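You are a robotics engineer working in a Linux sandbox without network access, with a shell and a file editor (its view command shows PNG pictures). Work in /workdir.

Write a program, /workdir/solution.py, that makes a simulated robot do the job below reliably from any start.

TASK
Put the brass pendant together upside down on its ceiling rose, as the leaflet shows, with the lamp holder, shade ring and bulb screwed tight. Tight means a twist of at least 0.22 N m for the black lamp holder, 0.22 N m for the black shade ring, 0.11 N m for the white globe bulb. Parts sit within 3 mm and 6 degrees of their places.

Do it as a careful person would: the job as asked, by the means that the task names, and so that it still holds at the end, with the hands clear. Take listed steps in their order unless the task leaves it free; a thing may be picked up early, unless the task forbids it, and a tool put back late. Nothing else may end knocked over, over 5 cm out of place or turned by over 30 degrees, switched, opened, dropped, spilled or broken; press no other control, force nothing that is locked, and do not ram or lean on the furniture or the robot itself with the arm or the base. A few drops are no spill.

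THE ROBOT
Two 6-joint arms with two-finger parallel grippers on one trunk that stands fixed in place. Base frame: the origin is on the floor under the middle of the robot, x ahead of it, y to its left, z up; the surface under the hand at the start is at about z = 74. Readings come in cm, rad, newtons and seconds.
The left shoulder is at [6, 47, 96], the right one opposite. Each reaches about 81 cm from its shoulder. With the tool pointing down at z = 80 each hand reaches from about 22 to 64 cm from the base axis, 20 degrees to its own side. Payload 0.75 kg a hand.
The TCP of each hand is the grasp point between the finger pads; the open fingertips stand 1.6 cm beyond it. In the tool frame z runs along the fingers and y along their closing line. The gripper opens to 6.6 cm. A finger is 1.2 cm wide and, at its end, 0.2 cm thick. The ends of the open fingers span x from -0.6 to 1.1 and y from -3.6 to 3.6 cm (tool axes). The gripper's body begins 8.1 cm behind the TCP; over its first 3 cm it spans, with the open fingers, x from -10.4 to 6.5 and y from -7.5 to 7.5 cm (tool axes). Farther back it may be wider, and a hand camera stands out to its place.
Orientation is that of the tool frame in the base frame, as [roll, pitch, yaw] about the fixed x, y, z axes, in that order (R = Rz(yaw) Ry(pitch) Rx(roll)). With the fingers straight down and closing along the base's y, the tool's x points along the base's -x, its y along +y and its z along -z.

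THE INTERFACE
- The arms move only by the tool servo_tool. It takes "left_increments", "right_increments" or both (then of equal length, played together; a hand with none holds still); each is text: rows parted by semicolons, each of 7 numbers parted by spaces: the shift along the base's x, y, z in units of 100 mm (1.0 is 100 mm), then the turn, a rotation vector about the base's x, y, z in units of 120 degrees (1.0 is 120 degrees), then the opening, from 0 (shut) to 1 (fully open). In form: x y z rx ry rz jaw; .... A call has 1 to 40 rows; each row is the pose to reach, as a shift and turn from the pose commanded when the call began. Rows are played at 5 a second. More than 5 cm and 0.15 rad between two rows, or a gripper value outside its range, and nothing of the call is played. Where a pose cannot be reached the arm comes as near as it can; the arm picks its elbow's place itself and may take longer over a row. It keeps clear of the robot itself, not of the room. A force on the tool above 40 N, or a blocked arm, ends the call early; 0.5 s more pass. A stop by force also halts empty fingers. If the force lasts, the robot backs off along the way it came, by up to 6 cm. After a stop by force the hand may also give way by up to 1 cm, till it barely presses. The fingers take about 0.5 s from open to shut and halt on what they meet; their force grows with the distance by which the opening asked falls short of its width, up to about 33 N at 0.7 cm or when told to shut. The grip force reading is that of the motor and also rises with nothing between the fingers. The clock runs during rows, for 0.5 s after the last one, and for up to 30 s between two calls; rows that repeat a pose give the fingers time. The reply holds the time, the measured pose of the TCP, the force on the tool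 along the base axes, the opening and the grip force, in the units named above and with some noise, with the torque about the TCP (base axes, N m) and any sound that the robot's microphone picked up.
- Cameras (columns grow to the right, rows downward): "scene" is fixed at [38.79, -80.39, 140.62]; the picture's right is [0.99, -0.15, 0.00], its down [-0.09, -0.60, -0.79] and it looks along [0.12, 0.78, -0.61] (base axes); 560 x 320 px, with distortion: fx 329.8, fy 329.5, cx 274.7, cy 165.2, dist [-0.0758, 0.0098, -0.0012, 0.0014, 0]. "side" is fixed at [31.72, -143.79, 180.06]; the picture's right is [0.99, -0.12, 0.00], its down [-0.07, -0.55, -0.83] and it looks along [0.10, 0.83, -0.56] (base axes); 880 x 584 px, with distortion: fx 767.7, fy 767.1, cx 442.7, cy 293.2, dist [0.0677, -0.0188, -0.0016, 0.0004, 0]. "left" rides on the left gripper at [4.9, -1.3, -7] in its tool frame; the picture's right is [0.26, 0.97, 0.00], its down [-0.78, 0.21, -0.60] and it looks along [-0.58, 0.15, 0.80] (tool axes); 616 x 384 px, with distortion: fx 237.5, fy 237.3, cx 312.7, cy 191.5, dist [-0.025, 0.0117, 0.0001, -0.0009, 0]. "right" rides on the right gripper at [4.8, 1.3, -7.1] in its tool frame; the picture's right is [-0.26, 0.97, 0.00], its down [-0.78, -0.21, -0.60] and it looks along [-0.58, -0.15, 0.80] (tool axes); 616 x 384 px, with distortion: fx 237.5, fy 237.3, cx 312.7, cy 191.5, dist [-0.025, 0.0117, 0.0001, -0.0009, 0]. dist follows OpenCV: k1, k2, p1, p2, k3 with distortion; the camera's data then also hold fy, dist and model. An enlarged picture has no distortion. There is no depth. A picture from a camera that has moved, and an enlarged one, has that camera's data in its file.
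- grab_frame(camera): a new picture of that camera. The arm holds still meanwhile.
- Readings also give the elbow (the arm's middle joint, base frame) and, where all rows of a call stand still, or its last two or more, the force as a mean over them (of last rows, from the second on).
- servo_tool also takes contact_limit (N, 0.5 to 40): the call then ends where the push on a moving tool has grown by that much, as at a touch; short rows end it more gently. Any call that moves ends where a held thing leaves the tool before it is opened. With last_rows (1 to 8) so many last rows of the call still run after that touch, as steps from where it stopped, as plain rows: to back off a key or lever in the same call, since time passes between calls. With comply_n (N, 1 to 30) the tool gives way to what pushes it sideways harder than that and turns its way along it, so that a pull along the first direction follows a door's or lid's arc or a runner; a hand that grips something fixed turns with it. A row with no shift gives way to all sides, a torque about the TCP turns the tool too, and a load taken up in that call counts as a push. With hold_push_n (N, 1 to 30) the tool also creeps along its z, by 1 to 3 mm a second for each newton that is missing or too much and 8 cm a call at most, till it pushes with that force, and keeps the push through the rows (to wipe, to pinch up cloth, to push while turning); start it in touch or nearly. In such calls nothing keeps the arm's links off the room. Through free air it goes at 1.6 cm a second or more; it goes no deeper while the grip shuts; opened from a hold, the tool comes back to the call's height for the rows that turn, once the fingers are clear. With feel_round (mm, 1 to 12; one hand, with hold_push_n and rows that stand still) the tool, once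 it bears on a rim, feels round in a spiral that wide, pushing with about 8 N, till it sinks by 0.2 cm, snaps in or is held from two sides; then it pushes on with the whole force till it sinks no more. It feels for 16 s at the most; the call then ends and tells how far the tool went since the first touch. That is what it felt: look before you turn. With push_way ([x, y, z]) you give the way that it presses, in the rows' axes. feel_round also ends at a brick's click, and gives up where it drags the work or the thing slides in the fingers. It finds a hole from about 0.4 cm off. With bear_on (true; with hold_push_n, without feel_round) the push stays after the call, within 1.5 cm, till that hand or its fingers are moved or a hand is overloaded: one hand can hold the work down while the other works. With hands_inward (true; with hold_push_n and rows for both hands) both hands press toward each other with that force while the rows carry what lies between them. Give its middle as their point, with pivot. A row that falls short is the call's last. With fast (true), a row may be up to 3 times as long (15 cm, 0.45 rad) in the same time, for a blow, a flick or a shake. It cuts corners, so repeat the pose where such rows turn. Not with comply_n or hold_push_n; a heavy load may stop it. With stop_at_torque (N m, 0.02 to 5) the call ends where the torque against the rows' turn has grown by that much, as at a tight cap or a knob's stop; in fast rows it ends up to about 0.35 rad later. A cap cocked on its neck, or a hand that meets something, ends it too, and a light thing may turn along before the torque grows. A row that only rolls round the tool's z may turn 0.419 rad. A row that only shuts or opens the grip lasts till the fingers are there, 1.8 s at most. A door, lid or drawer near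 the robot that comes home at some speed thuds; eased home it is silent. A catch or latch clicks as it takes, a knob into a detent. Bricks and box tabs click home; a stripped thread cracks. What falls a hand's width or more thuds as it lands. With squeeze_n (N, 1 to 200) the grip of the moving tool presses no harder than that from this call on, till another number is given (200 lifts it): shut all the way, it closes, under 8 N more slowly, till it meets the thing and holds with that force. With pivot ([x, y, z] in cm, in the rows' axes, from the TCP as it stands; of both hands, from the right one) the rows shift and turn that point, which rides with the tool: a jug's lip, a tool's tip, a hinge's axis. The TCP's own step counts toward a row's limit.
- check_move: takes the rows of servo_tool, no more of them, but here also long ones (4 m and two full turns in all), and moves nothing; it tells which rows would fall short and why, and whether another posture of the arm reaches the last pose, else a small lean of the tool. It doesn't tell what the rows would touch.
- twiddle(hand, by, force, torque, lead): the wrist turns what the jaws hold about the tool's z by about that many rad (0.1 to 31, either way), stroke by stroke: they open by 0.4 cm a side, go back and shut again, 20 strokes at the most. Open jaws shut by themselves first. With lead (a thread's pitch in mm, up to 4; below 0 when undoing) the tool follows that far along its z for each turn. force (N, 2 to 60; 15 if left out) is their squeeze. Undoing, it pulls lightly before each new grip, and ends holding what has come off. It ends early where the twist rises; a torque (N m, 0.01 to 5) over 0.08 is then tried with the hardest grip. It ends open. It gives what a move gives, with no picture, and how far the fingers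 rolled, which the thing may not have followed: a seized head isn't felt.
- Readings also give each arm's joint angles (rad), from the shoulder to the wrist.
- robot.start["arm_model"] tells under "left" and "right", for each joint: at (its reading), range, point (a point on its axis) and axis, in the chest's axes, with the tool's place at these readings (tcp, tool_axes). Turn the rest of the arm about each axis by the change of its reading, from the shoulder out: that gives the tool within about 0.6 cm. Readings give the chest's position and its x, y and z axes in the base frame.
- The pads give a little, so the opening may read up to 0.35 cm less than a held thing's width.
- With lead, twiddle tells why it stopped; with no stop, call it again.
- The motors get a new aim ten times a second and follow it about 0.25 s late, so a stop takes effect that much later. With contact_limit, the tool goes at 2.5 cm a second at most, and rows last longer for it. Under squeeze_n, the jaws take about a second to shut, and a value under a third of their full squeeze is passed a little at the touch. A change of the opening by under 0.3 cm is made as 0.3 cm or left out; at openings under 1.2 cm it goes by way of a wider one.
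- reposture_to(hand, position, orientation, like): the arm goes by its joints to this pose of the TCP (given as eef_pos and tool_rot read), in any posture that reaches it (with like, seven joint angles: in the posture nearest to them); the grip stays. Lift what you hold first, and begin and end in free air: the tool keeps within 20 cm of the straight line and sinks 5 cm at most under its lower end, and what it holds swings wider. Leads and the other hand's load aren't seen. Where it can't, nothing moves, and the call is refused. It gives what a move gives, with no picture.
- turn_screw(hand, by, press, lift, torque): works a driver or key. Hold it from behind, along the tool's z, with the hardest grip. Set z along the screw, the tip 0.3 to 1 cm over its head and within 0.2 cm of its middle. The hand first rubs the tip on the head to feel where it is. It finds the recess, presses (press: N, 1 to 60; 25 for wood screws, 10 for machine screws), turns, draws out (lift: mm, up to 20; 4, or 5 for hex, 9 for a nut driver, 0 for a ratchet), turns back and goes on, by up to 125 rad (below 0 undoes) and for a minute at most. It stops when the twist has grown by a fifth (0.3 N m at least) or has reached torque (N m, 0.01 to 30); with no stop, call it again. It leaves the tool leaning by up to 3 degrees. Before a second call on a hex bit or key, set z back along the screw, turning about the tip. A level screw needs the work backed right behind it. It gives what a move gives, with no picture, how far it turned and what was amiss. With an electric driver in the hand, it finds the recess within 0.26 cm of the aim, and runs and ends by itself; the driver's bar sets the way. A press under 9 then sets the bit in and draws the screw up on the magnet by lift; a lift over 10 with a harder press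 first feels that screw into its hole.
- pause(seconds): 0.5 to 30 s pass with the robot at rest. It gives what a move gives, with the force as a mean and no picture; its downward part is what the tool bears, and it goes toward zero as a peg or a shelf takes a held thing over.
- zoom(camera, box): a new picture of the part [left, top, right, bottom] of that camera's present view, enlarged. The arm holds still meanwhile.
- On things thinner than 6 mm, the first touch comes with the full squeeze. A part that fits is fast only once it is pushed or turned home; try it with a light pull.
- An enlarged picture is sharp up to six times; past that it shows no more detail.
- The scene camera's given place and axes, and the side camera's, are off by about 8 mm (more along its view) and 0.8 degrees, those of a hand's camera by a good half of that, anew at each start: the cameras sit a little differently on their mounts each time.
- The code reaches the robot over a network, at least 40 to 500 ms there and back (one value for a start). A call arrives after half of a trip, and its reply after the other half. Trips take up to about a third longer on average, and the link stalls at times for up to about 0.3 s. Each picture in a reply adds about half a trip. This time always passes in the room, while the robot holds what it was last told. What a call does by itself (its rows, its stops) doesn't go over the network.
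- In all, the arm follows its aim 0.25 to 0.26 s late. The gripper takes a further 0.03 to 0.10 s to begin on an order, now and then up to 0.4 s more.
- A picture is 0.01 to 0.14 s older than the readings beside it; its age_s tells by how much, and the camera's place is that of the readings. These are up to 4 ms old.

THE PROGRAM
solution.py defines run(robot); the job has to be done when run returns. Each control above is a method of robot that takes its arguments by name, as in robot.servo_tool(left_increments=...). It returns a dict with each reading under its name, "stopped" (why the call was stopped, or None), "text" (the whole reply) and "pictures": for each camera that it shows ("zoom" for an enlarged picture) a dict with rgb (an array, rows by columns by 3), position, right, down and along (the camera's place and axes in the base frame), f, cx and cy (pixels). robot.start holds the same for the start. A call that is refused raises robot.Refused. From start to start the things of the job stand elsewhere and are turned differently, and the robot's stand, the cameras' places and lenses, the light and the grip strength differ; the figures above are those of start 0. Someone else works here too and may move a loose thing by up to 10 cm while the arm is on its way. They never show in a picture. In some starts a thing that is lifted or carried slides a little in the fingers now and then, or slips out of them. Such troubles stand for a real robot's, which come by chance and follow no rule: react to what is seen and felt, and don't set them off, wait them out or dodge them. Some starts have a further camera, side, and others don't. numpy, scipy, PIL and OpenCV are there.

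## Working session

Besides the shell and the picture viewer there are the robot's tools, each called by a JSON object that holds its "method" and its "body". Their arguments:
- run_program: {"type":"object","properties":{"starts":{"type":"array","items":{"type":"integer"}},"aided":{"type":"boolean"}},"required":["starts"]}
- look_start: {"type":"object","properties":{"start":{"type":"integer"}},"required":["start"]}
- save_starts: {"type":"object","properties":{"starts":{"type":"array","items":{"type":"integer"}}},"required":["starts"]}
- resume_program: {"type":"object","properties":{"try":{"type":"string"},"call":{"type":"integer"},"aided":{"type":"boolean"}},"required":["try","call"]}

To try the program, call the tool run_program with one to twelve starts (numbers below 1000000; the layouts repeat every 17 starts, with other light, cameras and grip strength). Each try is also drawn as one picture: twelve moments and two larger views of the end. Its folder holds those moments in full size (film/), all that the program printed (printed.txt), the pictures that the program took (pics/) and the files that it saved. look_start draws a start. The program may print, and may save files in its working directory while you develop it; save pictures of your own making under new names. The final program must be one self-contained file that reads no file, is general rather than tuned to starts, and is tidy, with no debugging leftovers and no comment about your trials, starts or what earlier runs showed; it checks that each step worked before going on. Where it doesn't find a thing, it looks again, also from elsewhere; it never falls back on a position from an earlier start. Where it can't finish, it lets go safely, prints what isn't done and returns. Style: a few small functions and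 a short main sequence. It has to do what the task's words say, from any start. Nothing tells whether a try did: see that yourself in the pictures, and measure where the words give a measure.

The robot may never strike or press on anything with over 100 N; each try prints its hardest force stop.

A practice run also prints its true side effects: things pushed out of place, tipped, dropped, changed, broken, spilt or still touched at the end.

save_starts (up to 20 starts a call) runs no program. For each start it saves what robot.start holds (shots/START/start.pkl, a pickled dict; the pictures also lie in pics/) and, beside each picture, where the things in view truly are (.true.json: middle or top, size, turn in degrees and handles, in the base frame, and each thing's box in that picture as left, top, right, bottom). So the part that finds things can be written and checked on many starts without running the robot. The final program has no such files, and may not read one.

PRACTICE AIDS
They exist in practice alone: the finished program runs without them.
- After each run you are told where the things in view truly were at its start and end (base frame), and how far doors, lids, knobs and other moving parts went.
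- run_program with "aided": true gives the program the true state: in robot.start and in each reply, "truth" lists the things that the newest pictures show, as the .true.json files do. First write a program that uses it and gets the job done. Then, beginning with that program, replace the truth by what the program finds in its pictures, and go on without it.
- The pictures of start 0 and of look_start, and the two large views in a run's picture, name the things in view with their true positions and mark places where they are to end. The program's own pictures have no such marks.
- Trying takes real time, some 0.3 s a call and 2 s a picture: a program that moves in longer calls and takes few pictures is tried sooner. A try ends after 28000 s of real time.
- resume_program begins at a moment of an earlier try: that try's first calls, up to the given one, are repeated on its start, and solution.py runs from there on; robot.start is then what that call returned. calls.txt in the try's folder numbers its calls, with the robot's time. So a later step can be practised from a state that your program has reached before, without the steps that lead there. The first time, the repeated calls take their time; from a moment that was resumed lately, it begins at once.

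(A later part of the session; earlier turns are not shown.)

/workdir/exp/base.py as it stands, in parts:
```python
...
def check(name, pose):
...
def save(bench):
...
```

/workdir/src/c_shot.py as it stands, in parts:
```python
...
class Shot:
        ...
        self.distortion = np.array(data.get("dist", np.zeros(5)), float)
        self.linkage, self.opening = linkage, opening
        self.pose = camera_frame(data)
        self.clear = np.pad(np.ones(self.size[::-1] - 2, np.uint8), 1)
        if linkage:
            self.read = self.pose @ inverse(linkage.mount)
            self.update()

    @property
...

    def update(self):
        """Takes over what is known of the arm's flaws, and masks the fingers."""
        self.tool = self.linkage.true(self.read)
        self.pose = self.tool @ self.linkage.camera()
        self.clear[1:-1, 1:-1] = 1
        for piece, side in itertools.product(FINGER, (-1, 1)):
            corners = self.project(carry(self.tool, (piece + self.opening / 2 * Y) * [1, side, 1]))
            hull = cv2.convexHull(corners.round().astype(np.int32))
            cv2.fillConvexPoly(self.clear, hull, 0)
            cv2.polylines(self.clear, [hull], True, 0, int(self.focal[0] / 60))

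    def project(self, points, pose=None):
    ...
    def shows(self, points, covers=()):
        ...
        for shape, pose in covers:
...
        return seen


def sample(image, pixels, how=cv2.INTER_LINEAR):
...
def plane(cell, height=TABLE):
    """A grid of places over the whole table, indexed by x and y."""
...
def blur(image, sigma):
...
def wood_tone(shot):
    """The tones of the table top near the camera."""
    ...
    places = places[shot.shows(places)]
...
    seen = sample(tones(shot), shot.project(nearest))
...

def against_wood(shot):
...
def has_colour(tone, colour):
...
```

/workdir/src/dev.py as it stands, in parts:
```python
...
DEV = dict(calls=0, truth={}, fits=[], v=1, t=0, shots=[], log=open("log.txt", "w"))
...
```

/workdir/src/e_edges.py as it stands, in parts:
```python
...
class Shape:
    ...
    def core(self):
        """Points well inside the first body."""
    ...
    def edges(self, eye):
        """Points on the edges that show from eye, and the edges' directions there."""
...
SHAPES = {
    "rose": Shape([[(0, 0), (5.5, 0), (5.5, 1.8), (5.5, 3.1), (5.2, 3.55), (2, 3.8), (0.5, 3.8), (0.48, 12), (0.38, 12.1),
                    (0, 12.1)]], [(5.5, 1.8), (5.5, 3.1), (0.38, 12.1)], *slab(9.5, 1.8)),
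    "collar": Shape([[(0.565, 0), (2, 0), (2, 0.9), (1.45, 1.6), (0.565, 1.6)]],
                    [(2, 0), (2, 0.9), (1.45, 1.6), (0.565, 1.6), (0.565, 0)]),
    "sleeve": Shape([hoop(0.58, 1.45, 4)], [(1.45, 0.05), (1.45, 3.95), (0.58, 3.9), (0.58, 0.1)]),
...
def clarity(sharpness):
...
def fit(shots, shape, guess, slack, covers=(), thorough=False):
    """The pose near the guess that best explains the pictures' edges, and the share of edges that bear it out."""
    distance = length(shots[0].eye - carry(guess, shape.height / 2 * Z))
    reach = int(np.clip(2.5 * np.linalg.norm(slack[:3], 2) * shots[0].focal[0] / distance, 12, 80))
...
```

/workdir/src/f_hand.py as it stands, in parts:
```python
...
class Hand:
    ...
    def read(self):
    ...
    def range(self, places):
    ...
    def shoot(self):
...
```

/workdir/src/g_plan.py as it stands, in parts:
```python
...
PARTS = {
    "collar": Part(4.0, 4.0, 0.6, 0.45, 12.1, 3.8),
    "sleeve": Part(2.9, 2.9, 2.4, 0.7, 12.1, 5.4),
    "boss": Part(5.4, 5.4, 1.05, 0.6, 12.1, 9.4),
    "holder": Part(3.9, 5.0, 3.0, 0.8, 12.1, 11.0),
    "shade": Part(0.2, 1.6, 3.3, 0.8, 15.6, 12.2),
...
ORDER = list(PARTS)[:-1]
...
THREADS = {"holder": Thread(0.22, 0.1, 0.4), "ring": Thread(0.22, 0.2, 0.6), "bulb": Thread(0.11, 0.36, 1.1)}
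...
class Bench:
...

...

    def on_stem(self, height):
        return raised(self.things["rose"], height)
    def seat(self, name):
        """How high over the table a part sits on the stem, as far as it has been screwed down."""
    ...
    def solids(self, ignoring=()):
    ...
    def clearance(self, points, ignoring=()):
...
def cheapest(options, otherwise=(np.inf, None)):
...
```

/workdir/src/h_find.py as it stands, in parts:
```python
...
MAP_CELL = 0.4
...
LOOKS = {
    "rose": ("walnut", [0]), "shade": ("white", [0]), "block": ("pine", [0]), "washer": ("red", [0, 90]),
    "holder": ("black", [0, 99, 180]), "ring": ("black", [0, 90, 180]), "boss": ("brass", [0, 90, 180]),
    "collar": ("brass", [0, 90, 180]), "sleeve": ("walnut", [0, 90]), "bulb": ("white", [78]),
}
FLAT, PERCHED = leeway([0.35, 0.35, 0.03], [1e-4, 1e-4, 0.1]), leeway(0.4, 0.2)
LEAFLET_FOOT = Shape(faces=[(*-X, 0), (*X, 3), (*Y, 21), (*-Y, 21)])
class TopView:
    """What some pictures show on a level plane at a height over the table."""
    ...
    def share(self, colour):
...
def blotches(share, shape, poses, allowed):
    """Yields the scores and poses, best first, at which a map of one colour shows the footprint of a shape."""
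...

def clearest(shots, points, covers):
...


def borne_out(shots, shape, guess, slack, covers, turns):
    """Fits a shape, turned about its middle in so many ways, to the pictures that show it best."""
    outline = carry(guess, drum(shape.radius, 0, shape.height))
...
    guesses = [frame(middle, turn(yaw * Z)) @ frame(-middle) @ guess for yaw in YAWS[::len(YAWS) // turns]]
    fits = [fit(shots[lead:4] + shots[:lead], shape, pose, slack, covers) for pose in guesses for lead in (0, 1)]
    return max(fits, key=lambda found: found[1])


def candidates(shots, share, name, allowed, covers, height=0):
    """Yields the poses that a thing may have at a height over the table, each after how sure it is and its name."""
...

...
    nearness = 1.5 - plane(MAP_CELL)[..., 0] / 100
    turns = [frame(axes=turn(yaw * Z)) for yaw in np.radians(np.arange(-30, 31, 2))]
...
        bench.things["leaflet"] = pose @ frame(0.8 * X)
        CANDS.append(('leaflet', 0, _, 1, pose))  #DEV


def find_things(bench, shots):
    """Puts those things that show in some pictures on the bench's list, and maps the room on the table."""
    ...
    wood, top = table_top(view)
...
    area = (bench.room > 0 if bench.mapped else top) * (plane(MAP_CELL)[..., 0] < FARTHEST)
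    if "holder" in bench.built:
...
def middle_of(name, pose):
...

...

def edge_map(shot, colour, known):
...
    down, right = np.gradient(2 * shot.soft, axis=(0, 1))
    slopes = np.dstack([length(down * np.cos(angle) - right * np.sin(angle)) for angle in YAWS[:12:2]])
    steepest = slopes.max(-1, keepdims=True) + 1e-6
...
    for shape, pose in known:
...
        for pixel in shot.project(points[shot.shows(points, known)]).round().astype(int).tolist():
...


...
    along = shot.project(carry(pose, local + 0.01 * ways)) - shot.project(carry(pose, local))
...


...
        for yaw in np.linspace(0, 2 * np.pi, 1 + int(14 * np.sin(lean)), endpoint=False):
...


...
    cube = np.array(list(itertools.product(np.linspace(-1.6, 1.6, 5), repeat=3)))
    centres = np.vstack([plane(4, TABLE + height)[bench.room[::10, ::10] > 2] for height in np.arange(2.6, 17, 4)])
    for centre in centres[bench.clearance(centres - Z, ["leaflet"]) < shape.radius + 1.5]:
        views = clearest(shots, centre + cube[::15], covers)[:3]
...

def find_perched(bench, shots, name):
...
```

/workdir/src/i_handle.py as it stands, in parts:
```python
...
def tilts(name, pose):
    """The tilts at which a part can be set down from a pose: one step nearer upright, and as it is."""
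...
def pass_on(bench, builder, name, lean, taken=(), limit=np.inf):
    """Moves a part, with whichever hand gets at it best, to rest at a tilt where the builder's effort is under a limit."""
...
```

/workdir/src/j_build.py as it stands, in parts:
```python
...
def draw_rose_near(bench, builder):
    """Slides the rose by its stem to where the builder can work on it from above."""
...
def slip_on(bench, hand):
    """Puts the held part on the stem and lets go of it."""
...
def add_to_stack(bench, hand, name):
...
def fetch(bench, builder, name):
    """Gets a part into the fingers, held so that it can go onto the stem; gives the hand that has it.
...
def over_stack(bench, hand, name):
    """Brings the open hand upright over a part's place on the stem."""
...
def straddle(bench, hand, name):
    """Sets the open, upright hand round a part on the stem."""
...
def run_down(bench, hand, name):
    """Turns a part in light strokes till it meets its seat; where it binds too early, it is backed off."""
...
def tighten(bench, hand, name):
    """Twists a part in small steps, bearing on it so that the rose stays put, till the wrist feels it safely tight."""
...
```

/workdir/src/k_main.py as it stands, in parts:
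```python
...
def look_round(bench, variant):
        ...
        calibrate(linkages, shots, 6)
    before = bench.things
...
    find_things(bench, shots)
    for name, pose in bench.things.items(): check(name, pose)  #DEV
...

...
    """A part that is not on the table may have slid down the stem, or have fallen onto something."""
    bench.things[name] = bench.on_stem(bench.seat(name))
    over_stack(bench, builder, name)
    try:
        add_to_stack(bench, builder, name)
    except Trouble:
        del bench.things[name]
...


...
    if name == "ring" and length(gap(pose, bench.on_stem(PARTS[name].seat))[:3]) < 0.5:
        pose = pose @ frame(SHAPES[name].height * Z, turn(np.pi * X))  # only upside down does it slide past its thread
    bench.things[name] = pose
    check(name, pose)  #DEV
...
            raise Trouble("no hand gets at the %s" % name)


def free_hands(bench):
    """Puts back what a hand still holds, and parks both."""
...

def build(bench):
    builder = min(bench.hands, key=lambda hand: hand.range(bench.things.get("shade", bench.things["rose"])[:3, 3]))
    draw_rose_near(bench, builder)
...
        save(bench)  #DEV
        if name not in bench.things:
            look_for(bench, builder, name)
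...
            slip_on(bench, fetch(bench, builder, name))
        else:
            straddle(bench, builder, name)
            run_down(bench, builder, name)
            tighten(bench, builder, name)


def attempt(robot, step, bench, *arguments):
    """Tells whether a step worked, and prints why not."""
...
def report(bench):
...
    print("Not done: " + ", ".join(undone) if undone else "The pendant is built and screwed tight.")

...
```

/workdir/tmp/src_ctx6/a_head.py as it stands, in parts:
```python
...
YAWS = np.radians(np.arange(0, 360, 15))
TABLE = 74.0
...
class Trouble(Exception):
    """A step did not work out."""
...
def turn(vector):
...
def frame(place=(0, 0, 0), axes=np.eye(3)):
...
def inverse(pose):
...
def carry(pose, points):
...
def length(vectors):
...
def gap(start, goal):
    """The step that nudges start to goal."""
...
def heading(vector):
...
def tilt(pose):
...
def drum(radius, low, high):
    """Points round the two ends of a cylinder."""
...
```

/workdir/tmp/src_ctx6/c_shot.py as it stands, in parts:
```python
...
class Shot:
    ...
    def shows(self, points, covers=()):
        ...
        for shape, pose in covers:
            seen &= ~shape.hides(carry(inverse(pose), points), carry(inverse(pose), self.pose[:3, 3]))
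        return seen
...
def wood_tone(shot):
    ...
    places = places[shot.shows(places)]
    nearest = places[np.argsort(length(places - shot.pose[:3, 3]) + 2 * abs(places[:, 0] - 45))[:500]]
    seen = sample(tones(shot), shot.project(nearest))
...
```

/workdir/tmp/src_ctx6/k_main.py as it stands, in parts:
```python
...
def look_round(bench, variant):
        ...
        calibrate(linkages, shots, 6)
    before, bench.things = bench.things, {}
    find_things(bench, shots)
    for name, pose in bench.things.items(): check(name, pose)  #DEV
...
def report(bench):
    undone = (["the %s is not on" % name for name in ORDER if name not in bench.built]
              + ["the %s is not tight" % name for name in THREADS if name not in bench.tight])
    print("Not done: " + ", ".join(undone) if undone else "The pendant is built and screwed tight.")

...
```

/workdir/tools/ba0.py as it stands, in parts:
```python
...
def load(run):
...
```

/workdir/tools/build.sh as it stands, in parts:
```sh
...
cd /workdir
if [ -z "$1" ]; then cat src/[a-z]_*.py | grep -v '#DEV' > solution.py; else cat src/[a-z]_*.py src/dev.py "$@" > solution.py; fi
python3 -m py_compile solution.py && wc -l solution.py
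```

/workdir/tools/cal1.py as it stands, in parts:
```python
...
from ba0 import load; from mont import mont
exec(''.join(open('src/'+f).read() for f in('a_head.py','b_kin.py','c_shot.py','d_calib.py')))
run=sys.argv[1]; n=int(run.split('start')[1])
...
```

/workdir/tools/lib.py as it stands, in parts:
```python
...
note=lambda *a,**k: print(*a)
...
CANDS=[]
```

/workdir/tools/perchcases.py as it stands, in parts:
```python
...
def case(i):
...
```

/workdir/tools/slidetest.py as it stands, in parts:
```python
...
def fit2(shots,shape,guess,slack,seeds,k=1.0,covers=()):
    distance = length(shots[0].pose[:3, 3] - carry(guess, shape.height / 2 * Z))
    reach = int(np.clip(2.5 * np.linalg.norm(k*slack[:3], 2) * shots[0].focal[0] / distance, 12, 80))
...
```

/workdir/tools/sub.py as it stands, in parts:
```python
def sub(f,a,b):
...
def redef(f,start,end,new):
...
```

```bash
cd /workdir && python3 - <<'EOF'
import sys; sys.path.insert(0,'tools')
from sub import sub, redef
redef('h_find.py','def borne_out(','def candidates(','''def clearest(shots, points, covers):
    """Some pictures in the order of how well they show some points."""
    return sorted(shots, key=lambda shot: -shot.shows(points, covers).mean() ** 3 / length(shot.eye - points.mean(0)))


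def borne_out(shots, shape, guess, slack, covers, turns):
    """Fits a shape, turned about its middle in so many ways, to the pictures that show it best."""
    outline = carry(guess, drum(shape.radius, 0, shape.height))
    middle, shots = outline.mean(0), clearest(shots, outline, [])
    guesses = [frame(middle, turn(yaw * Z)) @ frame(-middle) @ guess for yaw in YAWS[::len(YAWS) // turns]]
    fits = [fit(shots[lead:4] + shots[:lead], shape, pose, slack, covers) for pose in guesses for lead in (0, 1)]
    return max(fits, key=lambda found: found[1])


''')
redef('h_find.py','def find_perched(','def find_things(','''def find_leaflet(bench, share):
    nearness = 1.5 - plane(MAP_CELL)[..., 0] / 100
    turns = [frame(axes=turn(yaw * Z)) for yaw in np.radians(np.arange(-30, 31, 2))]
    for _, pose in itertools.islice(blotches(share, LEAFLET_FOOT, turns, nearness), 1):
        bench.things["leaflet"] = pose @ frame(0.8 * X)
        CANDS.append(('leaflet', 0, _, 1, pose))  #DEV


''')
sub('h_find.py','''    nearness = 1.5 - plane(MAP_CELL)[..., 0] / 100
    turns = [frame(axes=turn(yaw * Z)) for yaw in np.radians(np.arange(-30, 31, 2))]
    for _, pose in itertools.islice(blotches(view.share("white") * top, LEAFLET_FOOT, turns, nearness), 1):
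        bench.things["leaflet"] = pose @ frame(0.8 * X)
        CANDS.append(('leaflet', 0, _, 1, pose))  #DEV
''','''    if "leaflet" not in bench.things:
        find_leaflet(bench, view.share("white") * top)
''')
s=open('src/h_find.py').read()
s+='''# ---------------------------------------------------------------- finding a part that has fallen onto something

def edge_map(shot, colour, known):
    """Per pixel, how clear an edge of a colour runs near it in each of six directions, known things' edges apart."""
    down, right = np.gradient(2 * shot.soft, axis=(0, 1))
    slopes = np.dstack([length(down * np.cos(angle) - right * np.sin(angle)) for angle in YAWS[:12:2]])
    steepest = slopes.max(-1, keepdims=True) + 1e-6
    wanted = shot.clear * (blur(has_colour(against_wood(shot), colour), 2) > 0.1)
    for shape, pose in known:
        points = carry(pose, shape.edges(carry(inverse(pose), shot.eye))[0])
        for pixel in shot.project(points[shot.shows(points, known)]).round().astype(int).tolist():
            cv2.circle(wanted, pixel, 3, 0, -1)
    return blur(cv2.dilate(clarity(steepest) * (slopes / steepest) ** 6 * wanted[..., None], np.ones((3, 3))), 2)


def edge_scores(shot, edges, shape, pose, shifts):
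    """How well a picture's edge map bears out a shape at each of some shifts from a pose."""
    local, ways = shape.edges(carry(inverse(pose), shot.eye))
    along = shot.project(carry(pose, local + 0.01 * ways)) - shot.project(carry(pose, local))
    directions = (heading(along.T) / YAWS[2]).round().astype(int) % 6
    return sample(edges, shot.project(carry(pose, local) + shifts[:, None]))[:, range(len(local)), directions].mean(1)


def attitudes(name, middle):
    """Yields the poses of a part turned about its middle in every way that looks different."""
    for lean in YAWS[:7 if name in ("sleeve", "washer", "ring") else 13:2]:
        for yaw in np.linspace(0, 2 * np.pi, 1 + int(14 * np.sin(lean)), endpoint=False):
            yield frame(middle, turn(yaw * Z) @ turn(lean * Y)) @ frame(-SHAPES[name].height / 2 * Z)


def perches(bench, shots, name, covers):
    """Yields scores, rough poses of a part near other things, and the pictures that show those best."""
    shape, maps = SHAPES[name], {shot: edge_map(shot, LOOKS[name][0], covers) for shot in shots}
    cube = np.array(list(itertools.product(np.linspace(-1.6, 1.6, 5), repeat=3)))
    centres = np.vstack([plane(4, TABLE + height)[bench.room[::10, ::10] > 2] for height in np.arange(2.6, 17, 4)])
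    for centre in centres[bench.clearance(centres - Z, ["leaflet"]) < shape.radius + 1.5]:
        views = clearest(shots, centre + cube[::15], covers)[:3]
        if all(sample(maps[shot], shot.project(centre + 2 * cube)).max() > 0.3 for shot in views):
            for pose in attitudes(name, centre):
                scores = sum(edge_scores(shot, maps[shot], shape, pose, cube) for shot in views)
                yield scores.max(), frame(cube[scores.argmax()]) @ pose, views


def find_perched(bench, shots, name):
    """The pose of a part that lies on or against something else."""
    shape, covers = SHAPES[name], bench.solids(["leaflet"])
    if name == "shade":
        fits = [(pose, 0.6 + sure) for sure, _, pose
                in candidates(shots, TopView(shots, 1.9).share("white"), name, bench.room > 0, covers, 0.9)]
    else:
        guesses = heapq.nlargest(70, perches(bench, shots, name, covers), key=lambda guess: guess[0])
        fits = [fit(views, shape, guess, PERCHED, covers) for _, guess, views in guesses]
    doubt, pose = cheapest((1 - agreement + 0.5 * np.mean(bench.clearance(carry(pose, shape.core())) <= 0), pose)
                           for pose, agreement in fits)
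    CANDS.append(fits); note('  perched', name, doubt)  #DEV
    if doubt > 0.4:
        raise Trouble("the %s does not show" % name)
    return pose


'''
open('src/h_find.py','w').write(s)
sub('c_shot.py','''    def update(self):''','''    @property
    def eye(self):
        return self.pose[:3, 3]

    def update(self):''')
import re,glob
for f in glob.glob('src/[a-z]_*.py'):
    s=open(f).read(); t=s.replace('shot.pose[:3, 3]','shot.eye').replace('shots[0].pose[:3, 3]','shots[0].eye').replace('carry(inverse(pose), self.pose[:3, 3]))','carry(inverse(pose), self.eye))')
    if t!=s: open(f,'w').write(t); print(f)
sub('k_main.py','''    before, bench.things = bench.things, {}
''','''    before = bench.things
    bench.things = {"leaflet": before["leaflet"]} if bench.mapped else {}
''')
redef('k_main.py','def look_for(','def free_hands(','''def look_for(bench, builder, name):
    """A part that is not on the table may have slid down the stem, or have fallen onto something."""
    bench.things[name] = bench.on_stem(bench.seat(name))
    over_stack(bench, builder, name)
    try:
        add_to_stack(bench, builder, name)
    except Trouble:
        del bench.things[name]
        retrieve(bench, builder, name, find_perched(bench, bench.shots + [builder.shoot()], name))


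def retrieve(bench, builder, name, pose):
    """Lays a stray part on the table; where the shade keeps the hands from it, that comes off again."""
    if name == "ring" and length(gap(pose, bench.on_stem(PARTS[name].seat))[:3]) < 0.5:
        pose = pose @ frame(SHAPES[name].height * Z, turn(np.pi * X))  # only upside down does it slide past its thread
    bench.things[name] = pose
    check(name, pose)  #DEV
    while not pass_on(bench, builder, name, tilts(name, pose)[-1]):
        covered = bench.built[-1:] in (["shade"], ["washer"]) and pose[2, 3] < TABLE + PARTS["boss"].seat
        if not covered or not pass_on(bench, builder, bench.built.pop(), 0):
            raise Trouble("no hand gets at the %s" % name)


''')
redef('k_main.py','def build(','def attempt(','''def build(bench):
    builder = min(bench.hands, key=lambda hand: hand.range(bench.things.get("shade", bench.things["rose"])[:3, 3]))
    draw_rose_near(bench, builder)
    while bench.unfinished():
        name = bench.unfinished()[0]
        save(bench)  #DEV
        if name not in bench.things:
            look_for(bench, builder, name)
        elif name not in bench.built:
            slip_on(bench, fetch(bench, builder, name))
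        else:
            straddle(bench, builder, name)
            run_down(bench, builder, name)
            tighten(bench, builder, name)


''')
sub('k_main.py','''    undone = (["the %s is not on" % name for name in ORDER if name not in bench.built]
              + ["the %s is not tight" % name for name in THREADS if name not in bench.tight])
''','''    undone = ["the %s is not %s" % (name, "tight" if name in bench.built else "on") for name in bench.unfinished()]
''')
sub('g_plan.py','''    def on_stem(self, height):''','''    def unfinished(self):
        return [name for name in ORDER if name not in (self.tight if name in THREADS else self.built)]

    def on_stem(self, height):''')
EOF
cat > tools/perchtest.py <<'EOF'
import sys; sys.path.insert(0,'/workdir/tools')
from perchcases import *
import lib; lib.note=lambda *a,**k:None
for i in eval(sys.argv[1]):
    b,S,name,c,t=case(i); sh=SHAPES[name]; T=time.time()
    if i==13: b.things['leaflet']=pickle.load(open('/workdir/tmp/case12.pkl','rb'))['leaflet']
    try: P=find_perched(b,S,name); pickle.dump(P,open(f'/workdir/tmp/found{i}.pkl','wb'))
    except Trouble as e: print(e)
    R=[(q-.5*(b.clearance(carry(p,sh.core()))<=0).mean(),k,q,length(middle_of(name,p)-c),np.degrees(tilt(p))) for k,(p,q) in enumerate(CANDS[-1])]
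    ok=lambda r:r[3]<.8 and min(abs(r[4]-t),abs(180-r[4]-t) if name in('ring','washer','sleeve') else 99)<8
    fm=lambda L:' '.join('%.2f(#%d q%.2f err%.2f tilt%d)'%r for r in L)
    print(i,name,t,'%ds'%(time.time()-T),[r[1] for r in R if ok(r)][:4],'TRUE',fm(sorted(r for r in R if ok(r))[-1:]),'FALSE',fm(sorted(r for r in R if not ok(r))[-2:]),flush=True)
EOF
(OMP_NUM_THREADS=1 python3 tools/perchtest.py "[11,14,7,8,10,12,13,15]" > tmp/p1.txt 2>&1 & OMP_NUM_THREADS=1 python3 tools/perchtest.py "[1,0,4,5,2,3,6,9]" > tmp/p2.txt 2>&1; wait); cat tmp/p1.txt tmp/p2.txt
```

```text
src/h_find.py
src/d_calib.py
src/i_handle.py
src/e_edges.py
src/c_shot.py
11 bulb 128 66s [13, 29] TRUE 0.87(#13 q0.87 err0.24 tilt127) FALSE 0.70(#4 q0.72 err1.80 tilt32) 0.74(#0 q0.76 err2.23 tilt6)
14 washer 32 55s [0, 1, 2, 3] TRUE 0.78(#2 q0.78 err0.18 tilt30) FALSE 0.68(#4 q0.71 err0.05 tilt47) 0.70(#5 q0.70 err0.25 tilt15)
7 shade 14 1s [0] TRUE 1.18(#0 q1.18 err0.17 tilt13) FALSE 
8 washer 17 47s [0, 6, 8] TRUE 0.77(#0 q0.77 err0.06 tilt17) FALSE 0.54(#11 q0.67 err2.08 tilt33) 0.60(#1 q0.61 err0.38 tilt25)
10 ring 180 55s [6] TRUE 0.79(#6 q0.85 err0.12 tilt1) FALSE 0.55(#2 q0.55 err16.52 tilt92) 0.56(#8 q0.56 err16.33 tilt92)
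12 bulb 128 76s [10, 26] TRUE 0.88(#26 q0.88 err0.25 tilt127) FALSE 0.75(#6 q0.77 err1.99 tilt31) 0.77(#0 q0.81 err2.37 tilt3)
13 bulb 128 69s [8, 16] TRUE 0.86(#8 q0.86 err0.22 tilt127) FALSE 0.69(#0 q0.73 err2.34 tilt3) 0.70(#25 q0.71 err1.44 tilt54)
15 washer 32 59s [0, 1, 2, 4] TRUE 0.79(#1 q0.79 err0.17 tilt29) FALSE 0.67(#11 q0.67 err0.66 tilt52) 0.75(#6 q0.75 err0.20 tilt40)
1 sleeve 180 57s [0] TRUE 0.81(#0 q0.81 err0.30 tilt4) FALSE 0.68(#5 q0.68 err0.48 tilt15) 0.76(#1 q0.76 err0.53 tilt8)
0 collar 0 76s [0, 5, 10, 26] TRUE 0.72(#5 q0.72 err0.26 tilt2) FALSE 0.66(#21 q0.66 err0.82 tilt5) 0.66(#58 q0.67 err0.39 tilt9)
4 collar 0 74s [4, 7, 26, 44] TRUE 0.70(#44 q0.70 err0.09 tilt3) FALSE 0.50(#52 q0.67 err0.52 tilt115) 0.52(#64 q0.52 err1.47 tilt155)
5 sleeve 0 57s [0] TRUE 0.82(#0 q0.82 err0.12 tilt0) FALSE 0.54(#35 q0.54 err1.76 tilt55) 0.56(#54 q0.56 err0.96 tilt27)
2 sleeve 180 66s [0] TRUE 0.78(#0 q0.78 err0.40 tilt2) FALSE 0.67(#1 q0.67 err0.92 tilt18) 0.72(#10 q0.72 err0.51 tilt9)
3 sleeve 180 61s [0] TRUE 0.81(#0 q0.81 err0.33 tilt3) FALSE 0.56(#15 q0.58 err2.00 tilt32) 0.65(#21 q0.65 err0.68 tilt13)
6 sleeve 0 63s [0] TRUE 0.79(#0 q0.79 err0.12 tilt1) FALSE 0.60(#36 q0.60 err22.05 tilt66) 0.63(#16 q0.63 err0.52 tilt14)
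9 washer 17 48s [0, 1, 2, 7] TRUE 0.79(#0 q0.79 err0.05 tilt18) FALSE 0.59(#15 q0.60 err1.99 tilt81) 0.59(#37 q0.60 err2.87 tilt31)
```

```bash
cd /workdir && ls && ls src tools exp && wc -l src/*.py
```

```text
__pycache__
exp
pics
runs
shots
solution.py
src
start0
tmp
tools
exp:
base.py
drop.py
drop2.py
e1.py
e2.py
e3.py
e4.py
e5.py
e6.py
e7.py
e8.py
side.py
state.py
stiff.py
undo.py

src:
a_head.py
b_kin.py
c_shot.py
d_calib.py
dev.py
e_edges.py
f_hand.py
g_plan.py
h_find.py
i_handle.py
j_build.py
k_main.py

tools:
ba0.py
brief.py
build.sh
cal1.py
falltest.py
findstat.py
findtest.py
fing0.py
fing1.py
holdstat.py
kin0.py
lib.py
log.sh
mont.py
part.sh
perchcases.py
perchtest.py
plan2.sh
plantest.py
prof0.py
slidetest.py
slips.py
state.py
sub.py
   96 src/a_head.py
   63 src/b_kin.py
  108 src/c_shot.py
   92 src/d_calib.py
   50 src/dev.py
  195 src/e_edges.py
  215 src/f_hand.py
  200 src/g_plan.py
  201 src/h_find.py
  193 src/i_handle.py
  279 src/j_build.py
  123 src/k_main.py
 1815 total
```

```bash
cd /workdir && cat src/a_head.py src/b_kin.py src/c_shot.py src/d_calib.py
```

```text
"""Builds the brass pendant upside down on its ceiling rose. Lengths are in cm, angles in rad."""
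import copy
import heapq
import itertools
from collections import namedtuple

import cv2
import numpy as np
from scipy.spatial.transform import Rotation

X, Y, Z = np.eye(3)
YAWS = np.radians(np.arange(0, 360, 15))
TABLE = 74.0
UPPER_ARM, FOREARM, HAND = 30.6, 30.0, 20.0
FULL_OPEN, EMPTY = 6.6, 0.12
TIP = 1.6  # the fingertips stand this far beyond the TCP


class Trouble(Exception):
    """A step did not work out."""


# ---------------------------------------------------------------- geometry

def turn(vector):
    return cv2.Rodrigues(np.asarray(vector, float))[0]


def turn_vector(matrix):
    return Rotation.from_matrix(matrix).as_rotvec()


def frame(place=(0, 0, 0), axes=np.eye(3)):
    pose = np.eye(4)
    pose[:3, :3], pose[:3, 3] = axes, place
    return pose


def inverse(pose):
    return frame(-pose[:3, 3] @ pose[:3, :3], pose[:3, :3].T)


def carry(pose, points):
    return np.asarray(points) @ pose[:3, :3].T + pose[:3, 3]


def length(vectors):
    return np.sqrt(np.einsum("...i,...i", vectors, vectors))


def unit(vectors):
    return vectors / np.maximum(length(vectors), 1e-9)[..., None]


def nudged(pose, step):
    """The pose shifted by step[:3] and turned about its own origin by step[3:]."""
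    return frame(pose[:3, 3] + step[:3], turn(step[3:]) @ pose[:3, :3])


def gap(start, goal):
    """The step that nudges start to goal."""
    return np.r_[goal[:3, 3] - start[:3, 3], turn_vector(goal[:3, :3] @ start[:3, :3].T)]


def raised(pose, height):
    return frame(height * Z) @ pose


def swing(start, goal):
    """The shortest turn that takes one direction to another."""
    axis = np.cross(start, goal)
    return turn(unit(axis) * np.arctan2(length(axis), np.dot(start, goal)))


def level(vector):
    return vector * [1, 1, 0]


def heading(vector):
    return np.arctan2(vector[1], vector[0])


def tilt(pose):
    return np.arccos(np.clip(pose[2, 2], -1, 1))


def drum(radius, low, high):
    """Points round the two ends of a cylinder."""
    return np.array([(radius * np.cos(a), radius * np.sin(a), z) for a in YAWS for z in (low, high)])


def tool_axes(yaw, lean=0.0):
    """Fingers down, then leaning so that they point toward yaw, which is the way the camera looks."""
    return turn(yaw * Z) @ turn((np.pi - lean) * Y)


# ---------------------------------------------------------------- where a hand truly is

class Linkage:
    """An arm's geometry, with the flaws that part its readings from its true pose."""

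    # joint offsets, joint gains, sag, shoulder shift and tilt, camera shift and turn
    SPREAD = np.repeat([0.05, 0.005, 0.005, 1.0, 0.005, 0.4, 0.008], [6, 6, 3, 3, 3, 3, 3])
    USUAL = np.array([0, 0.7, 1.1, 0, 1.3, 0])

    def __init__(self, shoulder, mount):
        self.shoulder, self.mount = shoulder, mount
        self.flaws = np.zeros(len(self.SPREAD))
        self.tips = None  # the point between the fingertips, as the camera sees it

    def wrist(self, pose):
        return pose[:3, 3] - HAND * pose[:3, 2] - self.shoulder

    def joints(self, pose):
        """Joint angles for a pose as read; out of reach, those of the stretched arm."""
        wrist = self.wrist(pose)
        swivel = heading(wrist)
        bend = (wrist @ wrist - UPPER_ARM ** 2 - FOREARM ** 2) / (2 * UPPER_ARM * FOREARM)
        elbow = np.arccos(np.clip(bend, -1, 1))
        upper = (np.arctan2(length(wrist[:2]), wrist[2])
                 - np.arctan2(FOREARM * np.sin(elbow), UPPER_ARM + FOREARM * np.cos(elbow)))
        rest = (turn(swivel * Z) @ turn((upper + elbow) * Y)).T @ pose[:3, :3]
        return np.array([swivel, upper, elbow, np.arctan2(rest[1, 2], rest[0, 2]),
                         np.arccos(np.clip(rest[2, 2], -1, 1)), np.arctan2(rest[2, 1], -rest[2, 0])])

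    def chain(self, joints):
        place, axes = np.zeros(3), np.eye(3)
        for angle, axis, link in zip(joints, (Z, Y, Y, Z, Y, Z), (0, UPPER_ARM, FOREARM, 0, HAND, 0)):
            axes = axes @ turn(angle * axis)
            place = place + link * axes[:, 2]
        return frame(place, axes)

    def true(self, read, flaws=None):
        flaws = self.flaws if flaws is None else flaws
        joints = self.joints(read)
        bent = joints + flaws[:6] + flaws[6:12] * (joints - self.USUAL)
        levers = np.sin(np.cumsum(joints[[1, 2, 4]])) * [1.0, 0.7, 0.3]
        bent[[1, 2, 4]] += flaws[12:15] * np.cumsum(levers[::-1])[::-1]
        base = frame(self.shoulder + flaws[15:18], turn(flaws[18:21]))
        return base @ self.chain(bent) @ inverse(frame(self.shoulder) @ self.chain(joints)) @ read

    def read(self, true):
        read = nudged(true, gap(self.true(true), true))
        return nudged(read, gap(self.true(read), true))

    def camera(self, flaws=None):
        """The camera's true pose in the tool frame."""
        return nudged(self.mount, (self.flaws if flaws is None else flaws)[21:])


def camera_frame(data):
    axes = np.array([data["right"], data["down"], data["along"]]).T
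    return frame(data["position"], turn(turn_vector(axes)))


def read_pose(readings, side):
    return frame(readings[side + "_eef_pos"], Rotation.from_euler("xyz", readings[side + "_tool_rot"]).as_matrix())


# ---------------------------------------------------------------- pictures

# Convex pieces of a finger in the tool frame, y counted outward from its pad.
FINGER = [np.array(piece, float) for piece in (
    [(0.85, 0, TIP), (0.85, 0.2, TIP), (-0.15, 0, TIP), (2.3, 0, -4), (2.3, 2.5, -4), (-3.7, 0.6, -5), (-3.7, 2.5, -5)],
    [(2.2, 0.2, -3.5), (2.2, 2.5, -3.5), (2.9, 0.2, -4.9), (2.9, 2.6, -4.9), (2.6, 0.3, -6), (2.6, 2.6, -6),
     (-3.7, 0.6, -5), (-3.7, 2.6, -5), (-3, 0.5, -10), (-3, 5, -10), (2, 0.5, -9), (2, 4, -9)])]

# Least and greatest brightness, redness and yellowness, against the table's wood.
COLOURS = {
    "wood": [(-0.55, -0.08, -0.15), (0.35, 0.08, 0.15)], "pine": [(-0.15, 0.02, 0.07), (9, 0.15, 0.28)],
    "walnut": [(-9, 0.07, -9), (-0.2, 0.4, 0.28)], "brass": [(-9, -0.2, 0.3), (9, 0.45, 9)],
    "black": [(-9, -9, -9), (-0.8, 0.03, 0.1)], "white": [(-1.2, -0.3, -9), (9, -0.07, -0.08)],
    "red": [(-9, 0.4, -9), (9, 9, 0.3)],
}


class Shot:
    """A picture, with the means to relate its pixels to places."""

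    def __init__(self, data, linkage=None, opening=FULL_OPEN):
        self.rgb = np.asarray(data["rgb"], np.float32)
        self.soft = np.sqrt(blur(self.rgb, 0.7) + 6)
        self.size = np.array(self.rgb.shape[1::-1])
        self.focal = np.array([data["f"], data.get("fy", data["f"])])
        self.centre = np.array([data["cx"], data["cy"]])
        self.distortion = np.array(data.get("dist", np.zeros(5)), float)
        self.linkage, self.opening = linkage, opening
        self.pose = camera_frame(data)
        self.clear = np.pad(np.ones(self.size[::-1] - 2, np.uint8), 1)
        if linkage:
            self.read = self.pose @ inverse(linkage.mount)
            self.update()

    @property
    def eye(self):
        return self.pose[:3, 3]

    def update(self):
        """Takes over what is known of the arm's flaws, and masks the fingers."""
        self.tool = self.linkage.true(self.read)
        self.pose = self.tool @ self.linkage.camera()
        self.clear[1:-1, 1:-1] = 1
        for piece, side in itertools.product(FINGER, (-1, 1)):
            corners = self.project(carry(self.tool, (piece + self.opening / 2 * Y) * [1, side, 1]))
            hull = cv2.convexHull(corners.round().astype(np.int32))
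            cv2.fillConvexPoly(self.clear, hull, 0)
            cv2.polylines(self.clear, [hull], True, 0, int(self.focal[0] / 60))

    def project(self, points, pose=None):
        local = carry(inverse(self.pose if pose is None else pose), points)
        depth = np.maximum(local[..., 2], 0.05 * length(local))
        x, y = local[..., 0] / depth, local[..., 1] / depth
        k1, k2, p1, p2, k3 = self.distortion
        r2 = np.minimum(x * x + y * y, 3.0)
        radial = 1 + r2 * (k1 + r2 * (k2 + r2 * k3))
        bent = [x * radial + 2 * p1 * x * y + p2 * (r2 + 2 * x * x), y * radial + p1 * (r2 + 2 * y * y) + 2 * p2 * x * y]
        return np.stack(bent, -1) * self.focal + self.centre

    def shows(self, points, covers=()):
        seen = sample(self.clear, self.project(points), cv2.INTER_NEAREST) > 0
        for shape, pose in covers:
            seen &= ~shape.hides(carry(inverse(pose), points), carry(inverse(pose), self.eye))
        return seen


def sample(image, pixels, how=cv2.INTER_LINEAR):
    if not pixels.size:
        return np.zeros(pixels.shape[:-1] + image.shape[2:], image.dtype)
    flat = pixels.astype(np.float32).reshape(len(pixels), -1, 2)
    return cv2.remap(image, flat, None, how).reshape(pixels.shape[:-1] + image.shape[2:])


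def plane(cell, height=TABLE):
    """A grid of places over the whole table, indexed by x and y."""
    x, y = np.meshgrid(np.arange(10, 90, cell), np.arange(-75, 75, cell), indexing="ij")
    return np.dstack([x, y, np.full_like(x, height)]).astype(np.float32)


def blur(image, sigma):
    return cv2.GaussianBlur(image.astype(np.float32), (0, 0), sigma)


def tones(shot):
    """Brightness, redness and yellowness of each pixel, as logarithms."""
    red, green, blue = np.log(blur(shot.rgb, 1.0) + 8).transpose(2, 0, 1)
    return np.dstack([(red + green) / 2, red - green, green - blue])


def wood_tone(shot):
    """The tones of the table top near the camera."""
    places = plane(1.5).reshape(-1, 3)
    places = places[shot.shows(places)]
    nearest = places[np.argsort(length(places - shot.eye) + 2 * abs(places[:, 0] - 45))[:500]]
    seen = sample(tones(shot), shot.project(nearest))
    woody = seen[(seen[:, 1] > 0.02) & (seen[:, 1] + seen[:, 2] > 0.16) & (seen[:, 2] < 0.5) & (seen[:, 0] > 4.3)]
    return np.median(woody, 0) if len(woody) > 20 else np.float32([5.0, 0.12, 0.19])


def against_wood(shot):
    return tones(shot) - wood_tone(shot)


def has_colour(tone, colour):
    low, high = np.float32(COLOURS[colour])
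    return ((low < tone) & (tone < high)).all(-1)


# ---------------------------------------------------------------- learning the arms' flaws from the wood grain

GRAIN_CELL = 0.125


def grain_map(shot, grid):
    """The wood grain as seen from above, and where whole patches of it are usable."""
    pixels = shot.project(grid)
    rays = grid - shot.eye
    sharp = length(rays) ** 2 / -rays[..., 2] / shot.focal[0] < 0.3
    tone = against_wood(shot)
    wood = cv2.medianBlur(np.uint8(has_colour(tone, "wood")), 5) & shot.clear
    usable = sample(cv2.erode(wood, np.ones((5, 5))), pixels, cv2.INTER_NEAREST) & sharp
    light = sample(tone[..., 0], pixels) * usable
    grain = (light - blur(light, 5) / (blur(usable, 5) + 1e-6)) * usable
    return np.clip(grain, -0.08, 0.08), cv2.blur(usable.astype(np.float32), (29, 29)) > 0.9


def match_grain(first, second, search, half=14):
    """Pairs of cells that show the same patch of grain in two maps."""
    both = np.zeros_like(first[1])
    edge = half + search
    both[edge:-edge:20, edge:-edge:20] = (first[1] & second[1])[edge:-edge:20, edge:-edge:20]
    cells = np.argwhere(both)
    pairs = []
    for i, j in cells[::len(cells) // 50 + 1]:
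        scores = cv2.matchTemplate(second[0][i - edge:i + edge + 1, j - edge:j + edge + 1],
                                   first[0][i - half:i + half + 1, j - half:j + half + 1], cv2.TM_CCOEFF_NORMED)
        a, b = np.unravel_index(scores.argmax(), scores.shape)
        if scores[a, b] > 0.5 and 0 < min(a, b) and max(a, b) < 2 * search:
            pairs.append([(i, j), (i + a - search + crest(*scores[a - 1:a + 2, b]),
                                   j + b - search + crest(*scores[a, b - 1:b + 2]))])
    if len(pairs) < 8:
        return np.zeros((0, 2, 2))
    pairs = np.array(pairs, float)
    agree = cv2.estimateAffine2D(pairs[:, 0].copy(), pairs[:, 1].copy(), ransacReprojThreshold=1 + search / 10)[1]
    return pairs[(agree.ravel() > 0) & (agree.sum() >= 7)]


def crest(before, peak, after):
    return 0.5 * (after - before) / np.maximum(2 * peak - before - after, 1e-9)


def solve(misses, start, usual, spread, rounds):
    """Robust least squares with a prior; misses are in units of their noise, each round names its outlier limit."""
    values = start.copy()
    for limit in rounds:
        miss = misses(values)
        slopes = np.array([misses(values + step) - miss for step in np.diag(spread * 1e-3)]).T * 1e3
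        weighted = slopes.T / (1 + (miss / limit) ** 2)
        values -= spread * np.linalg.solve(weighted @ slopes + np.eye(len(values)),
                                           weighted @ miss + (values - usual) / spread)
    return values


def calibrate(linkages, shots, search):
    """Fits both arms' flaws so that all their pictures agree on where the grain lies."""
    grid = plane(GRAIN_CELL)
    owner = [linkages.index(shot.linkage) for shot in shots]
    spread = np.tile(Linkage.SPREAD, len(linkages))
    maps = [grain_map(shot, grid) for shot in shots]
    which, rays = [], []
    for pair in itertools.combinations(range(len(shots)), 2):
        for cells in match_grain(maps[pair[0]], maps[pair[1]], search):
            places = grid[0, 0] + np.c_[cells * GRAIN_CELL, [0, 0]]
            which.append(pair)
            rays.append([unit(carry(inverse(shots[k].pose), place)) for k, place in zip(pair, places)])
    if len(which) < 100:
        raise Trouble("the hand cameras do not show enough of the table to find the hands' true places")
    which, rays = np.array(which), np.array(rays)

    def misses(values):
        flaws = values.reshape(len(linkages), -1)[owner]
        poses = np.array([s.linkage.true(s.read, f) @ s.linkage.camera(f) for s, f in zip(shots, flaws)])[which]
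        ways = np.einsum("nkij,nkj->nki", poses[..., :3, :3], rays)
        spans = (TABLE - poses[..., 2, 3]) / ways[..., 2]
        hits = poses[..., :2, 3] + ways[..., :2] * spans[..., None]
        drift = [s.linkage.true(s.read, f)[:3, 3] - s.read[:3, 3] for s, f in zip(shots, flaws)]
        tips = [carry(s.linkage.camera(f), s.linkage.tips) - TIP * Z for s, f in zip(shots, flaws)
                if s.linkage.tips is not None]
        apart = (hits[:, 0] - hits[:, 1]) / length(spans)[:, None]
        return np.r_[apart.ravel() / 0.003, np.ravel(drift) / 2, np.ravel(tips) / 0.07]

    known = np.concatenate([linkage.flaws for linkage in linkages])
    known = solve(misses, known, 0 * known, spread, (search, search / 4, 1))
    note('calib', search, len(which), np.median(abs(misses(known))) * 0.003 * 237, np.bincount(which.ravel()))  #DEV
    for linkage, flaws in zip(linkages, known.reshape(len(linkages), -1)):
        linkage.flaws = flaws
    for shot in shots:
        shot.update()
```

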